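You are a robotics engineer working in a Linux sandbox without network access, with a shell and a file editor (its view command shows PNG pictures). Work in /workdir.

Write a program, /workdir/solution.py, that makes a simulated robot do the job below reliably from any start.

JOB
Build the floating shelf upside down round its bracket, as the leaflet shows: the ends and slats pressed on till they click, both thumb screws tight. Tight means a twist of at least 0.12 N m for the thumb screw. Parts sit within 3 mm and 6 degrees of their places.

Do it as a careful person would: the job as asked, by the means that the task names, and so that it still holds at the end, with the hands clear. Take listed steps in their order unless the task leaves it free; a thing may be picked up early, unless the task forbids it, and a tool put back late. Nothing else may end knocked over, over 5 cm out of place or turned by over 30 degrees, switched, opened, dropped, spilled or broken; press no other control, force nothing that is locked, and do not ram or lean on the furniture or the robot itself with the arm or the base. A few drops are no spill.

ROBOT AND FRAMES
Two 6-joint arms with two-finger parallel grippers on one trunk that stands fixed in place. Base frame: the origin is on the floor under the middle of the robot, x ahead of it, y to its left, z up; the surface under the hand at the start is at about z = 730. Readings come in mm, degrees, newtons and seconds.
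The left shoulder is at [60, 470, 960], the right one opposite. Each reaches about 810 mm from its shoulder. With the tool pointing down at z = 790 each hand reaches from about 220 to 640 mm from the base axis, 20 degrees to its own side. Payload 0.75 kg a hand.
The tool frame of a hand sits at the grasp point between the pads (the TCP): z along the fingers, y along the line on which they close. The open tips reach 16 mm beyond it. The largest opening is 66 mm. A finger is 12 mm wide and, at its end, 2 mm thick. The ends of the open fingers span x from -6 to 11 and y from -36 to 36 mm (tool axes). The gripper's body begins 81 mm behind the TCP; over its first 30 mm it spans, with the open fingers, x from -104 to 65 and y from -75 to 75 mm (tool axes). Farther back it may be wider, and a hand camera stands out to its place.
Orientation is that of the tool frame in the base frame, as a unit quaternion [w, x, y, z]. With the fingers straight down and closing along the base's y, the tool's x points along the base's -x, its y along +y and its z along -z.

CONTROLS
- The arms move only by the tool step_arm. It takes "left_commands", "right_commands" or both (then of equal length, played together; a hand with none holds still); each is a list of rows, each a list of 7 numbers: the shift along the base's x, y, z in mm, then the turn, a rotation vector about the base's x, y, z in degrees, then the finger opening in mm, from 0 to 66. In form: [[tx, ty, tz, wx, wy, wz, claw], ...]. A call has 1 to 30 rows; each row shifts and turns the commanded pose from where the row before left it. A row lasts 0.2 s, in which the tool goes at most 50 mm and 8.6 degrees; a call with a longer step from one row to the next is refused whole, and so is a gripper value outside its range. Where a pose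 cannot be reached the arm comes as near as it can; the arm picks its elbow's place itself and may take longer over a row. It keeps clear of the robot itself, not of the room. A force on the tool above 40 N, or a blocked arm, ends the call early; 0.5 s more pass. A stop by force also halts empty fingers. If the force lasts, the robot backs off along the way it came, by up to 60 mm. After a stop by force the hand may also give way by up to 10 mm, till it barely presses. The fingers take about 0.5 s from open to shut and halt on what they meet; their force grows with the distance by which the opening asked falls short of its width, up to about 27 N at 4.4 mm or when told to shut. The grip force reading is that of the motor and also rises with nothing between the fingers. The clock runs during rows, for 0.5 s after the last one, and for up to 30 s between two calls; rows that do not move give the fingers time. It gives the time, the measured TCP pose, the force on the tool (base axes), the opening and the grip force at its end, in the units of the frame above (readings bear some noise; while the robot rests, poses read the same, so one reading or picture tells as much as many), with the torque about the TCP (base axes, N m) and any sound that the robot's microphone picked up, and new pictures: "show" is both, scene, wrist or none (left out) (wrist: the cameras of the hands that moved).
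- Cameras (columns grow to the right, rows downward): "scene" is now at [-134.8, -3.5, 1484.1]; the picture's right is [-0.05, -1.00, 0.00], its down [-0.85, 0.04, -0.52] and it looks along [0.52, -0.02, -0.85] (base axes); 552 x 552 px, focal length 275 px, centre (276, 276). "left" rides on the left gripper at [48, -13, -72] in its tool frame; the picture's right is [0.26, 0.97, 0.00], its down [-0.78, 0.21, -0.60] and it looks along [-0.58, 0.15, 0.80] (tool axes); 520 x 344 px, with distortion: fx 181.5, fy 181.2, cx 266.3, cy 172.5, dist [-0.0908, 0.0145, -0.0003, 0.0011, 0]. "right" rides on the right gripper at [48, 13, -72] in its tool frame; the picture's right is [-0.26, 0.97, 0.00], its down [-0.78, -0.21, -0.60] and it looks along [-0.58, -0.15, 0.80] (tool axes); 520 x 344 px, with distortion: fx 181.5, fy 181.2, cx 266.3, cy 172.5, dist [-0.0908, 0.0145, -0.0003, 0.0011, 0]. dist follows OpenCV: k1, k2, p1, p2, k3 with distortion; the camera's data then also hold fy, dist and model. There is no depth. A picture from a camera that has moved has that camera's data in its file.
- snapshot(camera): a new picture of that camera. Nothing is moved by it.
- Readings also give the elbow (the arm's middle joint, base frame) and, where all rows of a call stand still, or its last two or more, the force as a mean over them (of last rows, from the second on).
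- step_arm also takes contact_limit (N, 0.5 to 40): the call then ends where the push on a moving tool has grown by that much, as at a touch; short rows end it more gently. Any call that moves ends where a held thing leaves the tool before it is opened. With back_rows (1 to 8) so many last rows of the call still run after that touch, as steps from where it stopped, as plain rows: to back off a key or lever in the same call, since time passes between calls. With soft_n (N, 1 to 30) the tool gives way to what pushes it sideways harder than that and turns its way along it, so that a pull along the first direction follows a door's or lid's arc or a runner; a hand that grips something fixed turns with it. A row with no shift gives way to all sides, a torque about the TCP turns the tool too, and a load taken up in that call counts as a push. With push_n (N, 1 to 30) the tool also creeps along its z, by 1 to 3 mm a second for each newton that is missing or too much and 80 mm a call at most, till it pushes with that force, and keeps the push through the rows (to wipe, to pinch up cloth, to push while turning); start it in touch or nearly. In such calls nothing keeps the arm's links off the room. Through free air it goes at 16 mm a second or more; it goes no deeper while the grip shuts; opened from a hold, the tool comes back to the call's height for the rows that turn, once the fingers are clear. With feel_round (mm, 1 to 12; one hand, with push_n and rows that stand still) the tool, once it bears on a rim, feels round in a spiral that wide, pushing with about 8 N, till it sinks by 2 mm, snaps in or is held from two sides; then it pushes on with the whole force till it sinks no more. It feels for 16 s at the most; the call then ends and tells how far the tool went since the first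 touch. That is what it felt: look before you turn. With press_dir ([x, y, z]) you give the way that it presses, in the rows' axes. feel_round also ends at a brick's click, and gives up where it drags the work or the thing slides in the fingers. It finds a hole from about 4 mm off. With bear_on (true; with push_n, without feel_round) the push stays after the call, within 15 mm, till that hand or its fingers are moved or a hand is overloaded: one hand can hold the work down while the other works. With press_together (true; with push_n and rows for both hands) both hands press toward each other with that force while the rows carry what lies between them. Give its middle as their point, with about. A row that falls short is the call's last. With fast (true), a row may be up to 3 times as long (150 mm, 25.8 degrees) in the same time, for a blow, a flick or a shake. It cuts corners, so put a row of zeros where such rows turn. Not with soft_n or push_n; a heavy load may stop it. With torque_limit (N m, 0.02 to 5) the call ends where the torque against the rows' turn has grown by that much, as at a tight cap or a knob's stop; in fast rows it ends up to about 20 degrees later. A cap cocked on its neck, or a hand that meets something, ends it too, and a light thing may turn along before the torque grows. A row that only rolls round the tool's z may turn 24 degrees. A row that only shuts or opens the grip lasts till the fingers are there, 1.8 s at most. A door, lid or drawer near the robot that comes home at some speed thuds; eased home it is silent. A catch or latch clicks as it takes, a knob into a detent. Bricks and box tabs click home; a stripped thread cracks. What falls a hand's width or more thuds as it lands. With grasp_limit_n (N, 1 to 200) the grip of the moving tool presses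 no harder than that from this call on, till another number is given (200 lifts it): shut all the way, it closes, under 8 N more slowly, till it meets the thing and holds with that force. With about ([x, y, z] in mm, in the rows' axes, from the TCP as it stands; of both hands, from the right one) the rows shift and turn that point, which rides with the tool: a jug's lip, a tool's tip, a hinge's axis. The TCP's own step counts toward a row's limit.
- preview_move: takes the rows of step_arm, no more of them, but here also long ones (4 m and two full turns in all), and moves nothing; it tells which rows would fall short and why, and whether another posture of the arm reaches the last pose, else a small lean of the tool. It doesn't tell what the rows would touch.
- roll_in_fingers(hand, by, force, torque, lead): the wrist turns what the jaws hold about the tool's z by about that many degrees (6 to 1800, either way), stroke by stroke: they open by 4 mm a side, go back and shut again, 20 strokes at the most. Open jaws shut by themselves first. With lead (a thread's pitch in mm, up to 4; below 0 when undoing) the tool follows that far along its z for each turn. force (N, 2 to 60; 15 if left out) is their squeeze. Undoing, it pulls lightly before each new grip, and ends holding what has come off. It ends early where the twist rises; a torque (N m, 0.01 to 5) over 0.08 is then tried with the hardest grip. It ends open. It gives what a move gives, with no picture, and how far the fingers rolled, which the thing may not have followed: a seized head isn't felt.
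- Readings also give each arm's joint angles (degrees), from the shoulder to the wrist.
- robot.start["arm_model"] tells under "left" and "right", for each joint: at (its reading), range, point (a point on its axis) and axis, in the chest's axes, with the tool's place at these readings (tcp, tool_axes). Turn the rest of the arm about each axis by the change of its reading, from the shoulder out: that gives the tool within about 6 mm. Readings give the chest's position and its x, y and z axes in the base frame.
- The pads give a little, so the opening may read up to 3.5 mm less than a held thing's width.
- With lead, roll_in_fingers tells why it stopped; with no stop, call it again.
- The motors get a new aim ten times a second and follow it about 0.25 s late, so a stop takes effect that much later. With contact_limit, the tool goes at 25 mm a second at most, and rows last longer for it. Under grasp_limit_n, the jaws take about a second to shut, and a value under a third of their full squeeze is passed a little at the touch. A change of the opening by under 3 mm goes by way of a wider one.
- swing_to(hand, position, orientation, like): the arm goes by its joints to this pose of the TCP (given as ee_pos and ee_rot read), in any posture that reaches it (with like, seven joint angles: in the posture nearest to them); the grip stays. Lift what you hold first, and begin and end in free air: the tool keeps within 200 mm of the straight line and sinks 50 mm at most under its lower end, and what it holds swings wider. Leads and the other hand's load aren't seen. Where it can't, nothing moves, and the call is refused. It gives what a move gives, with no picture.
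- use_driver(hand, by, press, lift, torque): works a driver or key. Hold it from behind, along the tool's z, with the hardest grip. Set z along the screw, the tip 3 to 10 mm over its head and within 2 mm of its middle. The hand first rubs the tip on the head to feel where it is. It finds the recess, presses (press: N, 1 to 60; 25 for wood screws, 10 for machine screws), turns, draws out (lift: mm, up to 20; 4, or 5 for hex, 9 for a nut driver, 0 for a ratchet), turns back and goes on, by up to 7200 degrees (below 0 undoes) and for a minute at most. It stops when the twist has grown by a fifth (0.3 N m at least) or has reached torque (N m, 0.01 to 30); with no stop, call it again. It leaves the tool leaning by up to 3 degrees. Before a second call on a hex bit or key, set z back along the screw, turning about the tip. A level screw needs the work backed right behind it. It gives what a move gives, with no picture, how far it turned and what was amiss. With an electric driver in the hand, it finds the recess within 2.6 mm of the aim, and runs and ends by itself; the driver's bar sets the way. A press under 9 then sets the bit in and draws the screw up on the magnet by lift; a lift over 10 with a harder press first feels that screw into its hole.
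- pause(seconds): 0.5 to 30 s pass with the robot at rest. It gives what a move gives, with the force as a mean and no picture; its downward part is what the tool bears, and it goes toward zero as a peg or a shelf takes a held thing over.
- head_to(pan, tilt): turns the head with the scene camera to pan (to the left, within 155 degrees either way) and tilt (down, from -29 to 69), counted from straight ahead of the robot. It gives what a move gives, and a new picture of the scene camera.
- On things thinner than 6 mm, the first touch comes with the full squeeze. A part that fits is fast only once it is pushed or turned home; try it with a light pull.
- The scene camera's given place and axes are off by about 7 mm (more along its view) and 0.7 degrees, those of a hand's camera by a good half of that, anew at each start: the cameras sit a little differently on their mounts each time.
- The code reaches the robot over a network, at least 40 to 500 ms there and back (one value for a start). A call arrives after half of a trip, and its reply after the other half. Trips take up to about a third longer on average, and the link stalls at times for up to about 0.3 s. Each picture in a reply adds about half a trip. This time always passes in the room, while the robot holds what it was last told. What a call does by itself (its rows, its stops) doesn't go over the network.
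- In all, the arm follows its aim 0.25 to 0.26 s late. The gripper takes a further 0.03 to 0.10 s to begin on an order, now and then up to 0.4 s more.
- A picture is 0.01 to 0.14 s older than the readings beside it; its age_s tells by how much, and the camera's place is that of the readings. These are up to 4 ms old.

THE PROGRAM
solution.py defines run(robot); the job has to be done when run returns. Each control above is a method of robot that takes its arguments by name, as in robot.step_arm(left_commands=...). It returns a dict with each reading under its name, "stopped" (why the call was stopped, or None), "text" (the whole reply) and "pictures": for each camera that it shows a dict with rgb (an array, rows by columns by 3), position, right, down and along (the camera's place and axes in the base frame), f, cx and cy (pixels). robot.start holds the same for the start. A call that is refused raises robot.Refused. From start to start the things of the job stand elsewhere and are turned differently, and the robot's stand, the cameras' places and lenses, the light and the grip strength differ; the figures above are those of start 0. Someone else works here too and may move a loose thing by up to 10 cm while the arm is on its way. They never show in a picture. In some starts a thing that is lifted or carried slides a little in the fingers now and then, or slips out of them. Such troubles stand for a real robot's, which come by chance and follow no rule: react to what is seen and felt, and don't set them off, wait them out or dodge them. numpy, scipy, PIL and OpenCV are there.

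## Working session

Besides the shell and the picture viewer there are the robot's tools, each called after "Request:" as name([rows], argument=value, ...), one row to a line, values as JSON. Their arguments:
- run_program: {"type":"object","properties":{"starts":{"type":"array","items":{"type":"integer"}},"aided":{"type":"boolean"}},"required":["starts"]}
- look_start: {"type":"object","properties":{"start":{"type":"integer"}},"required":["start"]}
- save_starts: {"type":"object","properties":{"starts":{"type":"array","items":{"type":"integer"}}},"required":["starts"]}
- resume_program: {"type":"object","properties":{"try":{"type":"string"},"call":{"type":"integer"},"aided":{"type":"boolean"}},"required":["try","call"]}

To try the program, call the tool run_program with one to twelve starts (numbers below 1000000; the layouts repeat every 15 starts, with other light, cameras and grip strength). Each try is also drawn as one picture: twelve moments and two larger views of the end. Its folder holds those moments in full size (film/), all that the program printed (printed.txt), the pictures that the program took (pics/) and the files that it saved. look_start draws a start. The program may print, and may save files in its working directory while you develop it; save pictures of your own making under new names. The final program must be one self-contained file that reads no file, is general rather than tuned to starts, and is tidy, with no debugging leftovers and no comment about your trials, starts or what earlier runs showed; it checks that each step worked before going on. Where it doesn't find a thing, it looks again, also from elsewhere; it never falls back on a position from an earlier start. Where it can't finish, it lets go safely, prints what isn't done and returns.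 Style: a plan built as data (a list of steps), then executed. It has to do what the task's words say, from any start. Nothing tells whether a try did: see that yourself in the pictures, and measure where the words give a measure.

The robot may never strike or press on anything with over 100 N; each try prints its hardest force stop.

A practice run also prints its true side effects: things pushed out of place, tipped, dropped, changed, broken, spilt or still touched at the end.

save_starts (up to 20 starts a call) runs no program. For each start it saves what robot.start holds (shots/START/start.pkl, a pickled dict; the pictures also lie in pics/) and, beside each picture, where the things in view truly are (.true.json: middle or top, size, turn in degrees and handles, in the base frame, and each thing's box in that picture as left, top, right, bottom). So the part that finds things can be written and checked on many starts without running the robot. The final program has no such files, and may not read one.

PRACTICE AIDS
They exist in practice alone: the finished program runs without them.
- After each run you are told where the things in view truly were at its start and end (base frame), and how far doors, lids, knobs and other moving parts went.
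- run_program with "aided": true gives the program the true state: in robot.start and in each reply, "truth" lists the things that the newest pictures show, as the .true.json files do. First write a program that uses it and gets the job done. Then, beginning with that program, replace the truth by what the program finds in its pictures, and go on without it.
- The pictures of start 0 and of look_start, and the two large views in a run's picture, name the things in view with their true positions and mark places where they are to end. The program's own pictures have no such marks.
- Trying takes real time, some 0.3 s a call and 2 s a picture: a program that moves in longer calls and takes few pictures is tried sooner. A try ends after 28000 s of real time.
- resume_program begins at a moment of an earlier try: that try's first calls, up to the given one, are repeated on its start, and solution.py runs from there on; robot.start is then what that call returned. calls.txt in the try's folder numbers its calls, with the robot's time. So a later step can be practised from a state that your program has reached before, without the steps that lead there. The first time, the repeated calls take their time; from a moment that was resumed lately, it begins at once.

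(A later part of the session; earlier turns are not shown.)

```bash
cd /workdir; cat src/f_arm.py src/g_scene.py
```

```text
# ---------------------------------------------------------------- moving an arm

FULL_OPENING = 66.0
ROWS_PER_CALL = 30
PLAY = np.array([0.09, 1.1, 0.3, 0.12, 0.1, 0.06])
STIFFNESS = np.array([3000, 3900, 6000, 2700, 2700, 2000])
# How wrong the readings may be: six joint angles, the shoulder's place and tilt, and a
# passing error at the tool that is forgotten as the arm moves on.
ERROR_SPREAD = np.array([1.0, 0.2, 0.4, 2.2, 1.6, 2.2, 12, 12, 4, 0.2, 0.25, 0.4, 0.4, 0.5, 0.1, 0.1, 0.1])
PASSING = slice(11, 17)


class Trouble(Exception):
    """A step did not work as planned."""


def tool_reading(reply, hand):
    w, x, y, z = reply[hand + "_ee_rot"]
    return pose(Rotation.from_quat([x, y, z, w]).as_matrix(), reply[hand + "_ee_pos"])


def camera_reading(picture):
    return pose(squared(np.stack([picture["right"], picture["down"], picture["along"]], 1)), picture["position"])


class Arm:
    """One arm. Poses that go in and out are true ones: the readings' errors are allowed for."""

    def __init__(self, robot, hand):
        self.robot, self.hand, self.other = robot, hand, None
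        self.errors, self.doubt = np.zeros(len(ERROR_SPREAD)), np.diag(ERROR_SPREAD ** 2)
        self.mount = Link(inverse(tool_reading(robot.start, hand)) @ camera_reading(robot.start["pictures"][hand]))
        self.joints, self.held, self.clicks = None, None, 0
        self.reply = robot.start
        self.read(robot.start)
        self.start_afresh()
        self.command[:3, :3], self.opening = DOWN[:3, :3], FULL_OPENING

    def true_pose(self, joints, errors=None):
        errors = self.errors if errors is None else errors
        return self.footing(errors) @ forward(self.hand, joints + errors[:6]) @ twist(errors[PASSING])

    def footing(self, errors):
        return shift(*shoulder(self.hand)) @ twist(np.r_[errors[6:11], 0]) @ shift(*-shoulder(self.hand))

    def joints_for(self, target, near=None):
        plain = inverse(self.footing(self.errors)) @ target @ inverse(twist(self.errors[PASSING]))
        return solve(self.hand, plain, near) - self.errors[:6]

    @property
    def pose(self):
        return self.link.value

    def read(self, reply):
        sign = -SIDES[self.hand]
        rough = np.delete(reply[self.hand + "_joint angles"], 2) * (sign, 1, 1, sign, 1, sign)
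        joints = solve(self.hand, tool_reading(reply, self.hand), rough)
        joints = rough if np.isnan(joints).any() else joints
        if self.joints is not None:
            keep = np.ones(len(ERROR_SPREAD))
            keep[PASSING] = np.exp(-norm(joints - self.joints) / 40)
            self.errors = self.errors * keep
            self.doubt = self.doubt * np.outer(keep, keep) + np.diag(ERROR_SPREAD ** 2 * (1 - keep ** 2))
        self.joints, self.link = joints, Link(self.true_pose(joints))
        self.width, self.squeeze = reply[self.hand + "_gripper_width"], reply[self.hand + "_grip_force"]

    def call(self, control, **options):
        self.reply = getattr(self.robot, control)(**options)
        self.read(self.reply)
        self.other.read(self.reply)
        self.clicks += len(re.findall(r"snap|click", "".join(re.findall(r"heard:.*", self.reply["text"]))))
        return self.reply

    def error_rates(self):
        here = self.true_pose(self.joints)
        return np.array([gap(here, self.true_pose(self.joints, self.errors + step * 0.01)) * 100
                         for step in np.eye(len(self.errors))]).T

    def spread(self):
        """How far the tool may be from where it is thought to be."""
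        rates = self.error_rates()
        return np.linalg.cholesky(rates @ self.doubt @ rates.T + np.diag([0.1, 0.1, 0.1, 0.04, 0.04, 0.04]) ** 2)

    def learn(self, doubt):
        """Takes in where a picture has put the tool's link, and the covariance left by that picture."""
        rates, spread = self.error_rates(), self.spread()
        before = spread @ spread.T
        gain = self.doubt @ rates.T @ np.linalg.inv(before)
        self.errors = self.errors + gain @ gap(self.true_pose(self.joints), self.pose)
        self.doubt = self.doubt - gain @ (before - doubt) @ gain.T

    def send(self, aims, rest=0, **options):
        """Commands these joint angles, one row each, then some rows of rest."""
        rows, sag = [], np.nan_to_num(solve(self.hand, self.command, self.aim) - self.aim)
        for self.aim in aims:
            here, last = forward(self.hand, self.aim + sag), self.command
            step = np.r_[here[:3, 3] - last[:3, 3], vector_of(here @ inverse(last))]
            rolls = not step[:3].round(1).any() and norm(np.cross(step[3:], last[:3, 2])) < 0.1
            count = int(max(norm(step[:3]) / 49, norm(step[3:]) / (23 if rolls else 8.5))) + 1
            step = np.r_[(step[:3] / count).round(1), (step[3:] / count).round(2)]
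            rows += [[*map(float, step), self.opening]] * count
            self.command = pose(rotation_of(step[3:] * count) @ last[:3, :3], last[:3, 3] + step[:3] * count)
        rows += [[0.0] * 6 + [float(self.opening)]] * rest
        for first in range(0, len(rows), ROWS_PER_CALL):
            if self.call("step_arm", **{self.hand + "_commands": rows[first:first + ROWS_PER_CALL]}, **options)["stopped"]:
                self.start_afresh()
                raise Trouble(f"the {self.hand} arm was stopped: {self.reply['stopped']}")

    def start_afresh(self):
        """Takes the commanded pose to be the measured one."""
        self.aim, self.wound, self.command = self.joints, np.zeros(6), forward(self.hand, self.joints)

    def pin_command(self):
        """In free air, makes the commanded pose exactly what it is thought to be."""
        x, y, z, w = Rotation.from_matrix(self.command[:3, :3]).as_quat()
        self.call("swing_to", hand=self.hand, position=self.command[:3, 3].tolist(), orientation=[w, x, y, z],
                  like=list(self.reply[self.hand + "_joint angles"]))

    def relax(self):
        """Eases each joint into the middle of its play, where the shaking of a roll does not move it."""
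        self.send(list(np.linspace(self.aim, self.joints, 7)[1:]))

    def roll_to(self, angle, stride=20.0, **options):
        """Turns the last joint alone."""
        angles = np.linspace(self.aim[5], angle, int(abs(angle - self.aim[5]) / stride) + 2)[1:]
        self.send([np.r_[self.aim[:5], each] for each in angles], **options)

    def follow(self, path, rest=0, push=None, **options):
        """Goes through these joint angles, leading each joint by the play that its friction takes up.

        With push, a force and a torque about the tool, the joints' springs are wound up to give it.
        """
        if np.isnan(path).any():
            raise Trouble(f"the {self.hand} arm does not reach")
        aims, lean = [], ((self.aim - self.wound - self.joints) / PLAY).clip(-1, 1)
        self.wound = np.zeros(6)
        if push is not None:
            self.wound = jacobian(self.hand, path[-1]).T @ (push * np.repeat([np.degrees(1), 1], 3)) / STIFFNESS
        start = since = self.joints
        for last, joints in zip([self.joints, *path], path):
            since = np.where((joints - last) * lean < 0, last, since)
            lean = (lean + (joints - last) / 0.15).clip(-1, 1)
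            lean[1] = 1 if self.wound[1] > 0 else lean[1]
            aims.append(joints + lean * PLAY + self.wound)
        self.send(aims, rest, **options)
        if push is None:
            slid, lead = (abs(lean) == 1) & ((self.joints - since) * lean > 0.12), self.aim - self.joints
            trust = min(0.3 + abs(self.joints - start).max() / 10, 1)
            self.aim = self.aim + trust * (np.where(slid, lean * PLAY, lead.clip(-PLAY, PLAY)) - lead)

    def through(self, tools, **options):
        """Goes through some poses, one row for each."""
        path = [self.joints]
        for tool in tools:
            path.append(self.joints_for(tool, path[-1]))
        self.follow(path[1:], **options)

    def glide(self, target, stride=8.0, **options):
        """Goes straight to a pose, by about a stride's length in each row."""
        step = gap(self.pose, target)
        count = int(max(norm(step[:3]) / stride, norm(step[3:]) / (stride / 2))) + 1
        self.through([between(self.pose, target, (k + 1) / count) for k in range(count)], **options)

    def miss(self, target, lever=50.0):
        """How far points that lie a lever's length from the tool are from where they should be."""
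        step = gap(self.pose, target)
        return np.hypot(norm(step[:3]), lever * np.radians(norm(step[3:])))

    def go(self, target, within=2.5, stride=8.0, lever=50.0, tries=4):
        """Goes straight to a pose and corrects till it is near enough. Tells whether it got there."""
        for _ in range(tries):
            if self.miss(target, lever) < within:
                break
            self.glide(target, stride, rest=int(self.miss(target) > 12))
        return self.miss(target, lever) < within

    def grip(self, opening, **options):
        self.opening = float(np.clip(opening, 0, FULL_OPENING))
        self.send([], rest=2, **options)
# ---------------------------------------------------------------- what is known about the bench

MOUNT_SPREAD = (2, 2, 7, 0.4, 0.4, 0.4)
PINCH = shift(3.5, 0, 10)


class Part:
    """A part that lies loose (on nothing), is held (on an arm) or sits on the panel."""

    grow = -0.1

    def __init__(self, name, shape, place):
        self.name, self.shape, self.link, self.on, self.grasp = name, shape, Link(place), None, None

    @property
    def chain(self):
        return (self.link,) if self.on is None else (self.on.link, self.link)

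    @property
    def pose(self):
        return end_of(self.chain)

    @property
    def middle(self):
        return carry(self.pose, (self.shape.low + self.shape.high) / 2)

    def put(self, place, on=None):
        self.on = on
        self.link.value = place if on is None else inverse(on.link.value) @ place

    def level_spread(self, side, angle, height=0.0, tilt=0.0):
        """A spread in the plane of the bench."""
        return seen_from(inverse(self.pose) @ shift(*self.middle), (side, side, height, tilt, tilt, angle))

    def held_spread(self, size):
        """A spread between the fingers, where a part slides and swings more than it twists."""
        spread = np.array([size, 0.2, size, 0.4 + self.grasp.droop * size, 1.5 * size, 0.4])
        return seen_from(inverse(self.link.value) @ PINCH, spread)

    def square_to_pads(self, share=1.0):
        """Takes a held part to lie flat and in the middle between the pads."""
        now, meant = inverse(self.link.value) @ PINCH, self.grasp.pose @ PINCH
        closing = meant[:3, 1]
        swing = np.degrees(np.cross(now[:3, 1], closing)) * (0 if self.grasp.droop else share)
        place = now[:3, 3] + closing * (closing @ (meant - now)[:3, 3]) * share
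        self.link.value = PINCH @ inverse(pose(rotation_of(swing) @ now[:3, :3], place))


class Bench:
    """The arms, the board and the parts."""

    def __init__(self, robot):
        self.robot, self.board, self.panel, self.parts = robot, None, None, []
        self.left, self.right = self.arms = [Arm(robot, hand) for hand in SIDES]
        self.left.other, self.right.other = self.right, self.left

    @property
    def bodies(self):
        return [self.board, *self.parts]

    def view(self, arm):
        picture = self.robot.snapshot(camera=arm.hand)["pictures"][arm.hand]
        fingers = [Body(FINGER, [arm.link, Link(finger_pose(side, arm.width))], 1.0) for side in (-1, 1)]
        view = View(picture, [arm.link, arm.mount], self.bodies + fingers)
        view.fingers = fingers
        return view

    def calibrate_camera(self, arm):
        """Finds where the camera sits on the hand, from the edges of the fingers."""
        views = []
        for opening in (10, 30, FULL_OPENING):
            arm.grip(opening)
            views.append(self.view(arm))
            views[-1].bodies = views[-1].fingers
        Fit(views, None, {arm.mount: MOUNT_SPREAD}).seek().refine((2.0, 1.3, 0.8))

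    def look(self, arm, sought=None):
        """Corrects the arm and the parts by a new picture. Sought parts (part: spread) may be far off."""
        view, sought = self.view(arm), sought or {}
        spreads = {arm.link: arm.spread()}
        for part in self.parts:
            if part in sought:
                spreads[part.link] = sought[part]
            elif part.on is None:
                spreads[part.link] = part.level_spread(0.5, 0.4)
        if arm.held:
            self.check_hold(view, arm.held)
        fit = Fit([view], [body for body in self.bodies if body is not arm.held], spreads)
        if norm(spreads[arm.link][3:]).max() > 0.4:
            fit.seek([arm.link], [body for body in fit.bodies if body not in sought])
        for part in sought:
            fit.seek([part.link], [body for body in self.parts if part.link in body.chain])
        arm.learn(fit.refine().doubt(arm.link))
        return view

    @staticmethod
    def check_hold(view, part):
        """Follows a part in the fingers, and takes it to have slid only if that fits clearly better."""
        part.square_to_pads(0.5)
        before = part.link.value
        Fit([view], [part], {part.link: part.held_spread(0.25)}).refine()
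        kept, score = part.link.value, agreement([view], part)[0]
        part.link.value = before
        Fit([view], [part], {part.link: part.held_spread(2.5)}).seek()
        Fit([view], [part], {part.link: part.held_spread(0.4)}).refine()
        if agreement([view], part)[0] < score + 0.05:
            part.link.value = kept

    def check_panel(self, arm):
        """Looks at the panel, and takes it to have been pushed far only if that fits clearly better."""
        panel, view = self.panel, self.look(arm, {self.panel: self.panel.level_spread(1.5, 1)})
        kept, score = panel.link.value, agreement([view], panel)[0]
        Fit([view], [panel], {panel.link: panel.level_spread(9, 3)}).seek().refine()
        if agreement([view], panel)[0] < score + 0.06:
            panel.link.value = kept
        else:
            self.look(arm, {panel: panel.level_spread(1.5, 1)})
```

```bash
cd /workdir; cat src/h_planning.py src/i_looking.py src/j_handling.py
```

```text
# ---------------------------------------------------------------- grasps, reach and room

LEAFLET_X = 262.0


def finger_points():
    """Points on a finger's skin, in the finger's own axes."""
    points = []
    for back in (0, 2, 4, 7, 10, 14, 19, 25, 32, 40, 49, 59):
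        for share in np.linspace(0, 1, 4 + back // 10):
            x = -1.5 - 0.36 * back + share * (10 + 0.56 * back)
            outer = 2 + (0.22 + 0.22 * share) * back
            points += [(x, 16.3 - back, out) for out in np.linspace(0.08 * back, outer, 2 + back // 14)]
    return np.array(points)


def box_points(box, spacing):
    ticks = [np.linspace(low, high, int((high - low) / spacing) + 2) for low, high in zip(box[::2], box[1::2])]
    points = np.array(list(itertools.product(*ticks)))
    return points[(np.isclose(points, box[::2]) | np.isclose(points, box[1::2])).any(1)]


FINGER_POINTS = finger_points()
HAND_BOXES = [(-104, 65, -75, 75, -125, -81), (30, 68, -34, 34, -81, -62)]
HAND_POINTS = np.concatenate([box_points(box, 18) for box in HAND_BOXES])


def hand_points(opening):
    return np.concatenate([carry(finger_pose(side, opening), FINGER_POINTS) for side in (-1, 1)] + [HAND_POINTS])


class Grasp:
    """A pose of the tool in a part's axes, the width that it holds, and how unwelcome it is."""

    def __init__(self, place, width, cost, droop=0.0, within=2.0):
        self.pose, self.width, self.cost, self.droop, self.within = place, width, cost, droop, within


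def grasps(closing, width, spots, approach, angles, pinch=PINCH, **traits):
    """Grasps at some spots (x, y, z, cost), coming from a fan of directions round the closing axis."""
    result = []
    for (*spot, cost), angle, side in itertools.product(spots, angles, (1, -1)):
        along = rotation_of(closing * angle) @ approach
        axes = np.stack([np.cross(closing * side, along), closing * side, along], 1)
        result.append(Grasp(pose(axes, spot) @ inverse(pinch), width, cost + (angle / 30) ** 2, **traits))
    return result


FAN = (0, -10, 10, -18, 18, -25, 25, -30, 30, -35, 35)
GRASPS = {
    RIB: grasps(Y, 12, [(x, 0, z, z > 25) for x in (-19, 19) for z in (22, 28)], -Z, FAN),
    END: grasps(Y, 14, [(x, 0, z, z > 20) for x in (-22, 22) for z in (18, 24)], -Z, FAN),
    SPAR: grasps(Y, 12, [(x, 0, z, abs(x) / 30 + (z > 20)) for x in (-85, -30, 30, 85) for z in (18, 24)], -Z, FAN),
    BRACKET: grasps(X, 4, [(-48, y, 17, abs(y) / 15) for y in (-20, 20)], -Z, FAN, droop=0.6),
    SLAT: grasps(Y, 55, [(x, 0, 8.5, abs(x) / 20) for x in (-30, 0, 30)], -Z, FAN[:5], droop=0.3, within=1.2),
    SCREW: sum((grasps(closing, 22.4, [(0, 0, 27.5, 0)], -Z, FAN, shift(0, 0, 10)) for closing in ring(0, 0, 0, 1, 12)[:6]), []),
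    PANEL: grasps(X, 8, [(56, y, 36, abs(y) / 100) for y in range(-150, 151, 50)], -Z, FAN)
    + grasps(Y, 47.3, [(x, y, z, 2) for x in (-36, 0) for y in (-30, 30) for z in (12.5, 13.8)], -Z, FAN),
}
GRASPS[DRILLED] = GRASPS[SLAT]


def strain(arm, tool):
    """How near a pose, or each of a stack, is to the limits of an arm: infinite beyond them."""
    joints = arm.joints_for(tool)
    cost = (np.maximum(75 - joints[..., 2], 0) / 22) ** 2 + (np.maximum(40 - joints[..., 4], 0) / 15) ** 2
    return np.where(((joints > EASY_LOW) & (joints < EASY_HIGH)).all(-1), cost, np.inf)


def room(bench, points, *apart):
    """How far some points stay from the table, the leaflet and the things on the bench."""
    result = min(points[:, 2].min() - TABLE_Z, bench.board.pose[0, 3] + LEAFLET_X - points[:, 0].max())
    points = points[points[:, 2] < TABLE_Z + 130]
    for body in bench.bodies if len(points) else ():
        if body not in apart and not isinstance(getattr(body, "on", None), Arm):
            result = min(result, body.shape.clearance(carry(inverse(body.pose), points)).min())
    return result


def opening_for(bench, tool, width, *apart):
    """The opening that leaves the most room on both sides of the fingers, and that room."""
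    openings = np.unique(np.minimum(width + np.array([5, 8, 11, 15]), FULL_OPENING))
    rooms = [min(room(bench, carry(tool, hand_points(o)), *apart), (o - width) / 2) for o in openings]
    best = np.argmax(np.round(rooms) + (openings - width) / 100)
    return openings[best], rooms[best]


class Stop:
    """A pose at which a part is to be taken or left, and what it costs to hold it there."""

    def __init__(self, bench, part, place, weight=0.5, lift=0.0):
        self.bench, self.part, self.place, self.lift, self.rooms = bench, part, place, lift, {}
        self.tools = place @ np.array([grasp.pose for grasp in GRASPS[part.shape]])
        self.costs = np.array([weight * strain(arm, self.tools) for arm in bench.arms])
        self.costs[:, self.tools[:, 2, 2] > -0.75] = np.inf

    def tightness(self, index):
        if index not in self.rooms:
            apart = [] if self.part is self.bench.panel else [self.part]
            width = GRASPS[self.part.shape][index].width
            free = opening_for(self.bench, moved(self.tools[index], Z * self.lift), width, *apart)[1]
            self.rooms[index] = np.inf if free < 0.3 else 2 / free
        return self.rooms[index]


def choose_grasp(*stops, limit=np.inf):
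    """The cost, arm and grasp of the best way to hold a part at each of some stops."""
    bench, choices = stops[0].bench, GRASPS[stops[0].part.shape]
    costs = sum(stop.costs for stop in stops) + [grasp.cost for grasp in choices]
    best = (limit, None, None)
    for side, index in zip(*np.unravel_index(np.argsort(costs, None), costs.shape)):
        cost = costs[side, index]
        if cost >= best[0]:
            break
        for stop in stops:
            cost += stop.tightness(index) if cost < best[0] else 0
        if cost < best[0]:
            best = (cost, bench.arms[side], choices[index])
    return best


def free_spots(bench, part, keep_out):
    """Upright poses on the board that leave room round a part, each with a cost for being tight."""
    outline_points = box_points((*np.c_[part.shape.low, part.shape.high][:2].ravel(), 4, 4.1), 14)
    obstacles = [body for body in bench.parts if body is not part] + keep_out
    obstacles.append(Body(Shape(FITTINGS), bench.board.chain))
    grid = np.array(list(itertools.product(range(-160, 161, 16), range(-384, 385, 16), [0])), float)
    spots = []
    for angle in range(0, 360, 360 if part.shape is SCREW else 15):
        local = grid[:, None] + carry(turn(Z, angle), outline_points)
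        inside = (abs(local[..., :2]) < (172, 397)).all((1, 2))
        points = carry(bench.board.pose, local[inside])
        free = np.min([body.shape.clearance(carry(inverse(body.pose), points.reshape(-1, 3))).reshape(points.shape[:2])
                       for body in obstacles], (0, 2), initial=60) if inside.any() else []
        spots += [(25 / gap_left, bench.board.pose @ shift(*place) @ turn(Z, angle))
                  for place, gap_left in zip(grid[inside], free) if gap_left > 8]
    return spots


def travel(bench, arm, target, within=4.0):
    """Takes an arm through free air to a pose, in the lowest arc that clears everything."""
    goal = arm.joints_for(target)
    if np.isnan(goal).any():
        raise Trouble(f"the {arm.hand} arm does not reach")
    points = hand_points(max(arm.width, arm.opening))[::3]
    if arm.held:
        points = np.r_[points, carry(arm.held.link.value, arm.held.shape.points[::4])]
    least = min(room(bench, carry(arm.pose, points)) - 2, room(bench, carry(target, points)) - 2, 18)
    shares = np.linspace(0, 1, 61)[:, None]
    for rise in (0, 3, 6, 10, 15, 22):
        along = ((shares - 0.12) / 0.76).clip(0, 1) if rise else shares
        arc = np.minimum(np.minimum(shares, 1 - shares) / 0.12, 1)
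        path = arm.joints + (goal - arm.joints) * along - arc * (0, rise, 0, 0, -rise, 0)
        tools = [arm.true_pose(joints) for joints in path]
        if room(bench, np.concatenate([carry(tool, points) for tool in tools[2:-2:2]])) > least:
            break
    steps = np.array([gap(a, b) for a, b in zip(tools, tools[1:])])
    way = np.r_[0, np.cumsum(np.maximum(norm(steps[:, :3]) / (30 if arm.held else 42), norm(steps[:, 3:]) / 8))]
    count = int(way[-1] + 2)
    ticks = np.interp(np.arange(1, count + 1), [0, 1, count - 1, count], [0, 0.5, count - 1.5, count - 1])
    rows = np.array([np.interp(ticks * way[-1] / (count - 1), way, column) for column in path.T]).T
    arm.follow(list(rows), rest=1)
    arm.go(target, within)


def park(bench, arm):
    place = shift(270, 500 * SIDES[arm.hand], 960) @ DOWN
    if arm.miss(place) > 60:
        travel(bench, arm, place, 30)
# ---------------------------------------------------------------- where to look from

SIGHT = np.array([-0.743, 0.0, 0.669])


def look_from(bench, arm, point, dislike, distance=200.0):
    """Takes a hand to where its camera sees a point beyond the fingertips.

    Dislike gives a cost for each level direction of view. Tells whether the arm reaches any such place.
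    """
    azimuths, slopes = np.array(list(itertools.product(range(0, 360, 15), (40, 50, 60, 70)))).T
    tools = np.array([turn(Z, a) @ turn(Y, s - 42) @ DOWN for a, s in zip(azimuths, slopes)])
    tools[:, :3, 3] = point - tools[:, :3, :3] @ (arm.mount.value[:3, 3] + distance * SIGHT)
    directions = np.c_[np.cos(np.radians(azimuths)), np.sin(np.radians(azimuths)), 0 * azimuths]
    costs = (0.3 * strain(arm, tools) + dislike(directions) + ((slopes - 50) / 25) ** 2
             + np.nan_to_num(norm(arm.joints_for(tools) - arm.joints)) / 200)
    for k in np.argsort(costs)[:np.isfinite(costs).sum()]:
        if room(bench, carry(tools[k], hand_points(FULL_OPENING))) > 20:
            park(bench, arm.other)
            arm.opening = FULL_OPENING
            travel(bench, arm, tools[k], 15)
            return True
    return False


def across(part):
    """Dislikes looking along a part's length."""
    length = part.pose[:3, np.argmax(part.shape.high - part.shape.low)]
    return lambda directions: 4 * (directions @ length) ** 2
# ---------------------------------------------------------------- taking, carrying and leaving parts


def outward(arm, place):
    """The level direction from an arm's shoulder to a pose. Joints have the least play that way."""
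    return unit((place[:3, 3] - shoulder(arm.hand)) * (1, 1, 0))


def load(arm, force, point):
    """The force and torque at the tool that make a force at some point."""
    return np.r_[force, np.cross(point - arm.pose[:3, 3], force)]


def tool_for(arm, place):
    return place @ inverse(arm.held.link.value)


def pick(bench, arm, part, grasp):
    """Shuts the fingers on a part, after a look from the side and two on the way down."""
    apart = [] if part is bench.panel else [part]
    look_from(bench, arm, part.middle, across(part))
    bench.look(arm, {part: part.level_spread(3, 3)})
    away = Z - 0.2 * outward(arm, part.pose)
    travel(bench, arm, moved(part.pose @ grasp.pose, 65 * away), 12)
    bench.look(arm)
    arm.opening = opening_for(bench, part.pose @ grasp.pose, grasp.width, *apart)[0]
    arm.glide(moved(part.pose @ grasp.pose, 30 * Z + 2 * away), rest=1)
    bench.look(arm)
    target = part.pose @ grasp.pose
    for height in (18, 6, 0):
        arm.glide(moved(target, height * Z), 5)
    arm.go(target, grasp.within, 4, tries=6)
    arm.grip(0)
    if abs(arm.width + 1.2 - grasp.width) > 2.5:
        let_go(bench, arm)
        raise Trouble(f"the fingers missed the {part.name}")
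    part.put(part.pose, arm)
    arm.held, part.grasp = part, grasp
    part.square_to_pads()


def let_go(bench, arm, on=None):
    """Opens the fingers and draws them off."""
    part, arm.held = arm.held, None
    if part:
        part.put(part.pose, on)
    arm.grip(opening_for(bench, arm.pose, arm.width + 1.2, part)[0])
    arm.glide(moved(arm.pose, 45 * Z), 6)


def lift(bench, arm):
    arm.glide(moved(arm.pose, 60 * Z), 8, rest=1)
    bench.look(arm)


def put_down(bench, arm, place):
    """Sets the held part down lightly, and looks where it has come to stand."""
    part, away = arm.held, Z - 0.15 * outward(arm, place)
    travel(bench, arm, tool_for(arm, moved(place, 50 * away)), 12)
    for height in (25, 10, 3):
        bench.look(arm)
        arm.glide(tool_for(arm, moved(place, height * away)), 5)
    for _ in range(3):
        height = part.pose[2, 3] - place[2, 3]
        arm.through([tool_for(arm, moved(place, height * Z))] * 2, push=load(arm, -2 * Z, part.pose[:3, 3]))
        if part.pose[2, 3] - place[2, 3] > height - 0.8:
            break
    rest = shift(*part.pose[:2, 3], place[2, 3]) @ turn(Z, heading(part.pose))
    let_go(bench, arm)
    part.put(rest)
    arm.grip(FULL_OPENING)
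    bench.look(arm, {part: part.level_spread(1.5, 1.5)})


def drag(bench, target):
    """Slides the panel over the board to a pose."""
    panel = bench.panel
    for _ in range(4):
        miss = gap(target, panel.pose)
        if norm(miss[:2]) < 9 and abs(miss[5]) < 4:
            return
        _, arm, grasp = choose_grasp(Stop(bench, panel, panel.pose), Stop(bench, panel, target, lift=80))
        if arm is None:
            break
        pick(bench, arm, panel, grasp)
        start, goal = panel.pose, target @ inverse(panel.link.value)
        goal[2, 3] = arm.pose[2, 3]
        arm.glide(goal, 5, rest=2)
        arm.glide(moved(goal, (goal - arm.pose)[:3, 3] * (0.7, 0.7, 0)), 2, rest=2)
        rest = shift(*panel.pose[:2, 3], start[2, 3]) @ turn(Z, heading(panel.pose))
        let_go(bench, arm)
        panel.put(rest)
        arm.grip(FULL_OPENING)
        bench.look(arm, {panel: panel.level_spread(4, 2)})
    raise Trouble("the panel could not be brought within reach")


def best_spot(bench, part, keep_out, onward=()):
    """The cheapest way (cost, arm, grasp, pose) to a free spot from which one of some stops is reached."""
    here, options = Stop(bench, part, part.pose), []
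    spots = free_spots(bench, part, keep_out)
    extra = np.array([grasp.cost for grasp in GRASPS[part.shape]])
    for k in np.random.default_rng(0).permutation(len(spots))[:1500]:
        cost, place = spots[k]
        stop = Stop(bench, part, place)
        cost += norm(place[:3, 3] - part.pose[:3, 3]) / 300
        legs = (here.costs + stop.costs + extra).min(), min(((stop.costs + goal.costs + extra).min()
                                                             for goal in onward), default=0)
        options.append((cost + sum(legs), cost, stop))
    best = (np.inf, None, None, None)
    for least, cost, stop in sorted(options, key=lambda option: option[0])[:60]:
        if least >= best[0] - 0.5:
            break
        first, arm, grasp = choose_grasp(here, stop, limit=best[0] - cost)
        cost += first + min((choose_grasp(stop, goal, limit=best[0] - cost)[0] for goal in onward), default=0)
        if cost < best[0]:
            best = (cost, arm, grasp, stop.place)
    return best
```

```bash
cd /workdir; cat src/k_seating.py dev/hooks.py dev/common.py dev/build.py
```

```text
# ---------------------------------------------------------------- seating parts on the panel


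class Seating:
    """Moves a held part near its seat.

    Offsets are in the seat's axes, with x and y counted away from the arm's shoulder. Dips are the
    angles by which the far end and the far side of the part hang low.
    """

    def __init__(self, bench, arm, seat):
        self.bench, self.arm, self.part, self.seat, self.clicks = bench, arm, arm.held, seat, arm.clicks
        way = outward(arm, self.place) @ self.place[:3, :3]
        self.signs, self.out = np.where(way < -1e-3, -1, 1), abs(way)
        self.signs[2] = 1
        self.side = np.cross(Z, self.out)

    @property
    def place(self):
        return self.bench.panel.pose @ self.seat

    @property
    def offset(self):
        return gap(self.place, self.part.pose)[:3] * self.signs

    @property
    def clicked(self):
        return self.arm.clicks > self.clicks

    def tool(self, offset, dips=(0, 0), yaw=0.0):
        angles = -self.signs[1] * dips[1], self.signs[0] * dips[0], yaw
        return tool_for(self.arm, self.place @ twist(np.r_[self.signs * offset, angles]))

    def hover(self, offset, dips=(0, 0), above=32):
        """Comes down to an offset, with looks on the way."""
        slope = Z - 0.2 * self.out
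        travel(self.bench, self.arm, self.tool(offset + above * slope, dips), 12)
        self.bench.check_panel(self.arm)
        for height in (16, 7):
            self.arm.glide(self.tool(offset + height * slope, dips), 4)
            self.bench.look(self.arm)
        self.arm.glide(self.tool(offset, dips), 4)
        say('hover', offset, self.offset)

    def bear(self, spots, force, dips=(0, 0)):
        """Passes over some spots while bearing down. Tells how far the part sank."""
        height = self.offset[2]
        self.arm.through([self.tool(np.r_[spot[:2], height], dips) for spot in spots],
                         push=load(self.arm, -force * Z, self.part.pose[:3, 3]))
        say(' bear', spots[-1][:2], force, gap(self.place, self.part.pose) * np.r_[self.signs, 1, 1, 1], tru(self.arm, self.part.name[:4]))
        return height - self.offset[2]

    def sweep(self, rim, dips, way, dither, back=2.2):
        """Creeps along a way with a low corner bearing on the rim, and levels the part as it sinks in."""
        along, share, sunk = -back, 1.0, self.bear([-back * way] * 3, 3, dips)
        for _ in range(20):
            inside = self.offset[2] < rim - 2.2
            share = max(0.0, share - 0.34 * inside)
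            step = 0.8 * (sunk < 1 or share > 0)
            spots = [(along + step * k / 6) * way + np.sin(k * np.pi / 3) * dither for k in range(1, 7)]
            along, sunk = along + step, self.bear(spots, 3 + 1.5 * inside, np.multiply(dips, share))
            if self.clicked or along > 5 or (share == 0 and sunk < 1 and self.offset[2] < 2.5):
                break

    def leave(self):
        """Takes the load off, lets go and tells whether the part is seen to sit in its seat."""
        self.bear([self.offset] * 2, 1)
        let_go(self.bench, self.arm, self.bench.panel)
        self.arm.grip(FULL_OPENING)
        return is_seated(self.bench, self.arm, self.part, self.seat)


def is_seated(bench, arm, part, seat):
    """Whether the part is seen in its seat with neither end raised."""
    part.put(bench.panel.pose @ seat, bench.panel)
    bench.check_panel(arm)
    view = bench.look(arm, {part: (0.8, 0.4, 2, 0.3, 100 / part.shape.high[0], 0.3)})
    misses = carry(part.link.value, part.shape.corners) - carry(seat, part.shape.corners)
    say('FINAL', part.name, gap(seat, part.link.value), 'high', misses[:, 2].max(), agreement([view], part))
    if agreement([view], part)[0] > 0.5 and (misses[:, 2].max() < 1.8 or part.shape is not RIB):
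        part.link.value = seat
        return True
    part.put(part.pose)
    return False


def lowest(part, dips):
    """How far a part's low corner hangs under the middle of its foot."""
    return np.radians(dips) @ part.shape.high[:2]


def seat_rib(job):
    rim = 5 + lowest(job.part, (3, 3))
    job.hover((rim + 3) * Z - 2.8 * job.out, (3, 3))
    job.sweep(rim, (3, 3), job.out, 2.5 * job.side)
    job.bear([job.offset + 1.0 * X] * 3, 5)
    return job.leave()


def seat_end(job):
    rim = 6 + lowest(job.part, (1, 2))
    job.hover((rim + 3) * Z - 2.8 * job.out, (1, 2), 40)
    job.sweep(rim, (1, 2), job.out, 2.5 * job.side)
    job.bear([job.offset] * 3, 8)
    return job.leave() or job.clicked


def seat_spar(job):
    """Pecks till the spar's notches take the ribs, then slides it along them into theirs.

    It is never slid lengthwise while it bears on the ribs, for that would roll them over.
    """
    job.hover(np.array([0, -5, 35.0]))
    for tried, x in enumerate(np.resize([0, 0.7, -0.7, 0, 1.4, -1.4, 0.4, 2.1, -2.1], 27)):
        if tried:
            job.arm.glide(job.tool((x, -5, 42)), 4)
            if tried % 3 == 0:
                job.bench.check_panel(job.arm)
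            job.arm.glide(job.tool((x, -5, 35)), 3)
        stalls = 0
        while stalls < 2 and job.offset[2] > 25:
            stalls += job.bear([(x, -5)] * 2, 2.5 + stalls) < 1
        if job.offset[2] <= 25:
            break
    else:
        raise Trouble("the spar's notches did not take the ribs")
    for _ in range(8):
        if job.offset[2] < 15.5 or job.bear([(0, -4.5)] * 2, 4, (0, 2)) < 1:
            break
    job.sweep(14, (0, 2), Y, 0.8 * Y, 3.5)
    job.bear([(0, job.offset[1])] * 3, 6)
    return job.leave()
import pickle,os,time,traceback
np.set_printoptions(precision=2,suppress=True,linewidth=220)
START=int(os.getcwd().split('start')[-1]) if 'start' in os.getcwd() else 0
LOG=open('dev.txt','w',buffering=1) if 'start' in os.getcwd() else None
STATE={'t':0,'n':0,'calls':0}
def say(*a): print('[%d c%d]'%(STATE['t'],STATE['calls']),*[('%.2f'%x if isinstance(x,(float,np.floating)) else re.sub(r'(?<=\[) +|(?<= ) +| +(?=\])','',str(x))) for x in a],file=LOG)
def _draw(view,s=1.5):
    im=cv2.resize(np.ascontiguousarray(view.rgb[...,::-1]),None,fx=s,fy=s,interpolation=cv2.INTER_CUBIC)
    for m in gather([view],None,2,4):
        hit=(m.strength*np.exp(-.5*(m.offsets/.9)**4)).max(1)
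        for p,h in zip(m.pixels,hit): cv2.circle(im,tuple(np.int32(((p+.5)*s-.5)*16)),12,(0,255,0) if h>.3 else (255,0,255),-1,cv2.LINE_AA,4)
    return np.ascontiguousarray(im[::-1,::-1]) if view.rgb.shape[0]!=view.rgb.shape[1] else im
_look=Bench.look
def _hook_look(self,arm,sought=None,*a,**k):
    t=time.process_time(); before=arm.pose; old={p:p.link.value for p in self.parts}; v=_look(self,arm,sought,*a,**k); t=time.process_time()-t
    STATE['n']+=1; n=STATE['n']; im=_draw(v); cv2.putText(im,'%d t%d %s'%(n,STATE['t'],arm.hand),(4,14),0,.5,(0,255,255),1); cv2.imwrite('v%03d.jpg'%n,im)
    txt=' '.join('%s:%.2f/%d%s'%(p.name,*agreement([v],p),str(gap(old[p],p.link.value).round(1))+_terr(p)) for p in dict.fromkeys([*(sought or {}),*([arm.held] if arm.held else [])]) if p in old)
    say('  look',n,arm.hand[0],'%.1fs'%t,gap(before,arm.pose).round(1),txt)
    pickle.dump(dict(rgb=v.rgb,focal=v.focal,centre=v.centre,dist=v.dist,tool=arm.pose,mount=arm.mount.value,width=arm.width,hand=arm.hand,truth=STATE.get('truth'),old=[old.get(p) for p in self.parts],board=self.board.pose,parts=[(p.name,p.pose,'arm' if isinstance(p.on,Arm) else p.on and 'panel') for p in self.parts]),open('v%03d.pkl'%n,'wb'))
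    return v
Bench.look=_hook_look
CL=[]; _call=Arm.call
def _hook_call(self,control,**o):
    q=self.joints; r=_call(self,control,**o); CL.append((self.hand,control,o,q,self.joints,self.aim,self.wound,self.held and self.held.name,r['stopped'],r.get(self.hand+'_force'))); len(CL)%50 or pickle.dump(CL,open('cl.pkl','wb')); STATE['t']=r['t']; STATE['calls']+=1
    extra=[l for l in r['text'].split('\n') if not any(l.startswith(k) for k in ('t:','left_','right_','left j','right j','chest','head pan','truth'))]
    if extra or r['stopped']: say('  >>',control,r['stopped'],' | '.join(extra)[:600])
    return r
Arm.call=_hook_call
_view=Bench.view
class _Tap:
    def __init__(s,r): s.r=r
    def snapshot(s,**k): x=s.r.snapshot(**k); STATE['truth']=x.get('truth') or []; return x
def _hook_view(self,arm):
    STATE['calls']+=1; r=self.robot; self.robot=_Tap(r)
    try: return _view(self,arm)
    finally: self.robot=r
def _terr(p):
    T=[x for x in STATE.get('truth',[]) if dict(slat='plain',end='end piece').get(p.name,p.name) in x['name']]
    if not T: return ''
    x=min(T,key=lambda x:norm(p.middle-x['centre'])); tilt=np.degrees(np.arccos(np.clip(p.pose[2,2],-1,1)))
    return ' E%s t%.1f/%d'%(str((p.middle-x['centre']).round(1)),tilt,x['tilt'])
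Bench.view=_hook_view
def from_truth(bench,th):
    for x in th:
        c=x['centre']; n=x['name']; z=x['foot_top_z'][0]; at=lambda a,z=z: shift(c[0],c[1],z)@turn(Z,x['yaw']+a)
        if 'board' in n: bench.board=Body(BOARD,[Link(at(90,739))]); continue
        for key,name,shape,a in (('rib','rib',RIB,90),('spar','spar',SPAR,0),('end piece','end',END,90),('drilled','drilled',DRILLED,0),('plain slat','slat',SLAT,0),('panel','panel',PANEL,90),('bracket','bracket',BRACKET,90),('screw','screw',SCREW,0)):
            if key in n and not x['tilt']: bench.parts.append(Part(name,shape,at(a)))
    bench.panel=[p for p in bench.parts if p.name=='panel'][0]

def tru(arm,*keys):
    return ' '.join('%s(%d,%d,%d)y%dt%d'%(k[0],*x['centre'],x['yaw'],x['tilt']) for k in keys for x in arm.reply.get('truth') or [] if k in x['name'])
def rel(bench,part,seat): return gap(bench.panel.pose@seat,part.pose)
def setup(robot):
    bench=Bench(robot); from_truth(bench,robot.start['truth']); bx,by=bench.board.pose[:2,3]
    for arm in bench.arms: park(bench,arm)
    for arm in bench.arms:
        s=SIDES[arm.hand]; first=True
        for x,y,yaw,p in ((bx-90,by+200*s,-20*s,0),(bx-30,by+130*s,-50*s,20),(bx-60,by+200*s,-100*s,10)):
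            T=shift(x,y,890)@turn(Z,yaw)@turn(Y,-p)@DOWN
            while not np.isfinite(strain(arm,T)): T=moved(T,(-10,10*s,0))
            travel(bench,arm,T,10)
            if first: bench.calibrate_camera(arm); first=False
            bench.look(arm)
        park(bench,arm)
    return bench
def save(bench,name):
    st=dict(calls=STATE['calls'],n=STATE['n'],board=bench.board.pose,parts=[(p.name,p.link.value,p.on and (p.on.hand if isinstance(p.on,Arm) else 'panel'),p.grasp and GRASPS[p.shape].index(p.grasp),p.grasp and vars(p.grasp)) for p in bench.parts],
        arms={a.hand:{k:getattr(a,k) for k in ('errors','doubt','aim','wound','opening','joints','command')}|dict(mount=a.mount.value) for a in bench.arms})
    pickle.dump(st,open('state_%s.pkl'%name,'wb')); say('SAVED',name,'call',STATE['calls'])
def restore(robot,path):
    st=pickle.load(open(path,'rb')); robot.start['pictures'].update({h:robot.snapshot(camera=h)['pictures'][h] for h in SIDES}); bench=Bench(robot); bench.board=Body(BOARD,[Link(st['board'])])
    SH=dict(rib=RIB,spar=SPAR,end=END,drilled=DRILLED,slat=SLAT,panel=PANEL,bracket=BRACKET,screw=SCREW)
    for a in bench.arms:
        d=st['arms'][a.hand]; a.mount.value=d.pop('mount'); vars(a).update(d); a.read(robot.start)
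        if 'command' not in d: a.start_afresh()
    bench.parts=[Part(n,SH[n],v) for n,v,*_ in st['parts']]; bench.panel=[p for p in bench.parts if p.name=='panel'][0]
    for p,(_,_,on,_,g) in zip(bench.parts,st['parts']):
        p.on=on and getattr(bench,on)
        if on in SIDES: p.on.held=p; p.grasp=Grasp(g['pose'],g['width'],g['cost'],g['droop'],g['within'])
    STATE['calls']=st['calls']+2; STATE['n']=st['n']; return bench
import glob,sys
# build.py [upto-letter] [extra files]: concatenates src into solution.py
up=sys.argv[1] if len(sys.argv)>1 else 'z'
t=''.join(open(f).read().rstrip('\n')+'\n\n\n' for f in sorted(glob.glob('/workdir/src/*.py')) if f.split('/')[-1][0]<=up)+''.join(open(f).read().rstrip('\n')+'\n\n\n' for f in sys.argv[2:])
open('/workdir/solution.py','w').write(t.rstrip('\n')+'\n'); compile(t,'solution.py','exec'); print(t.count('\n'),'lines')
```

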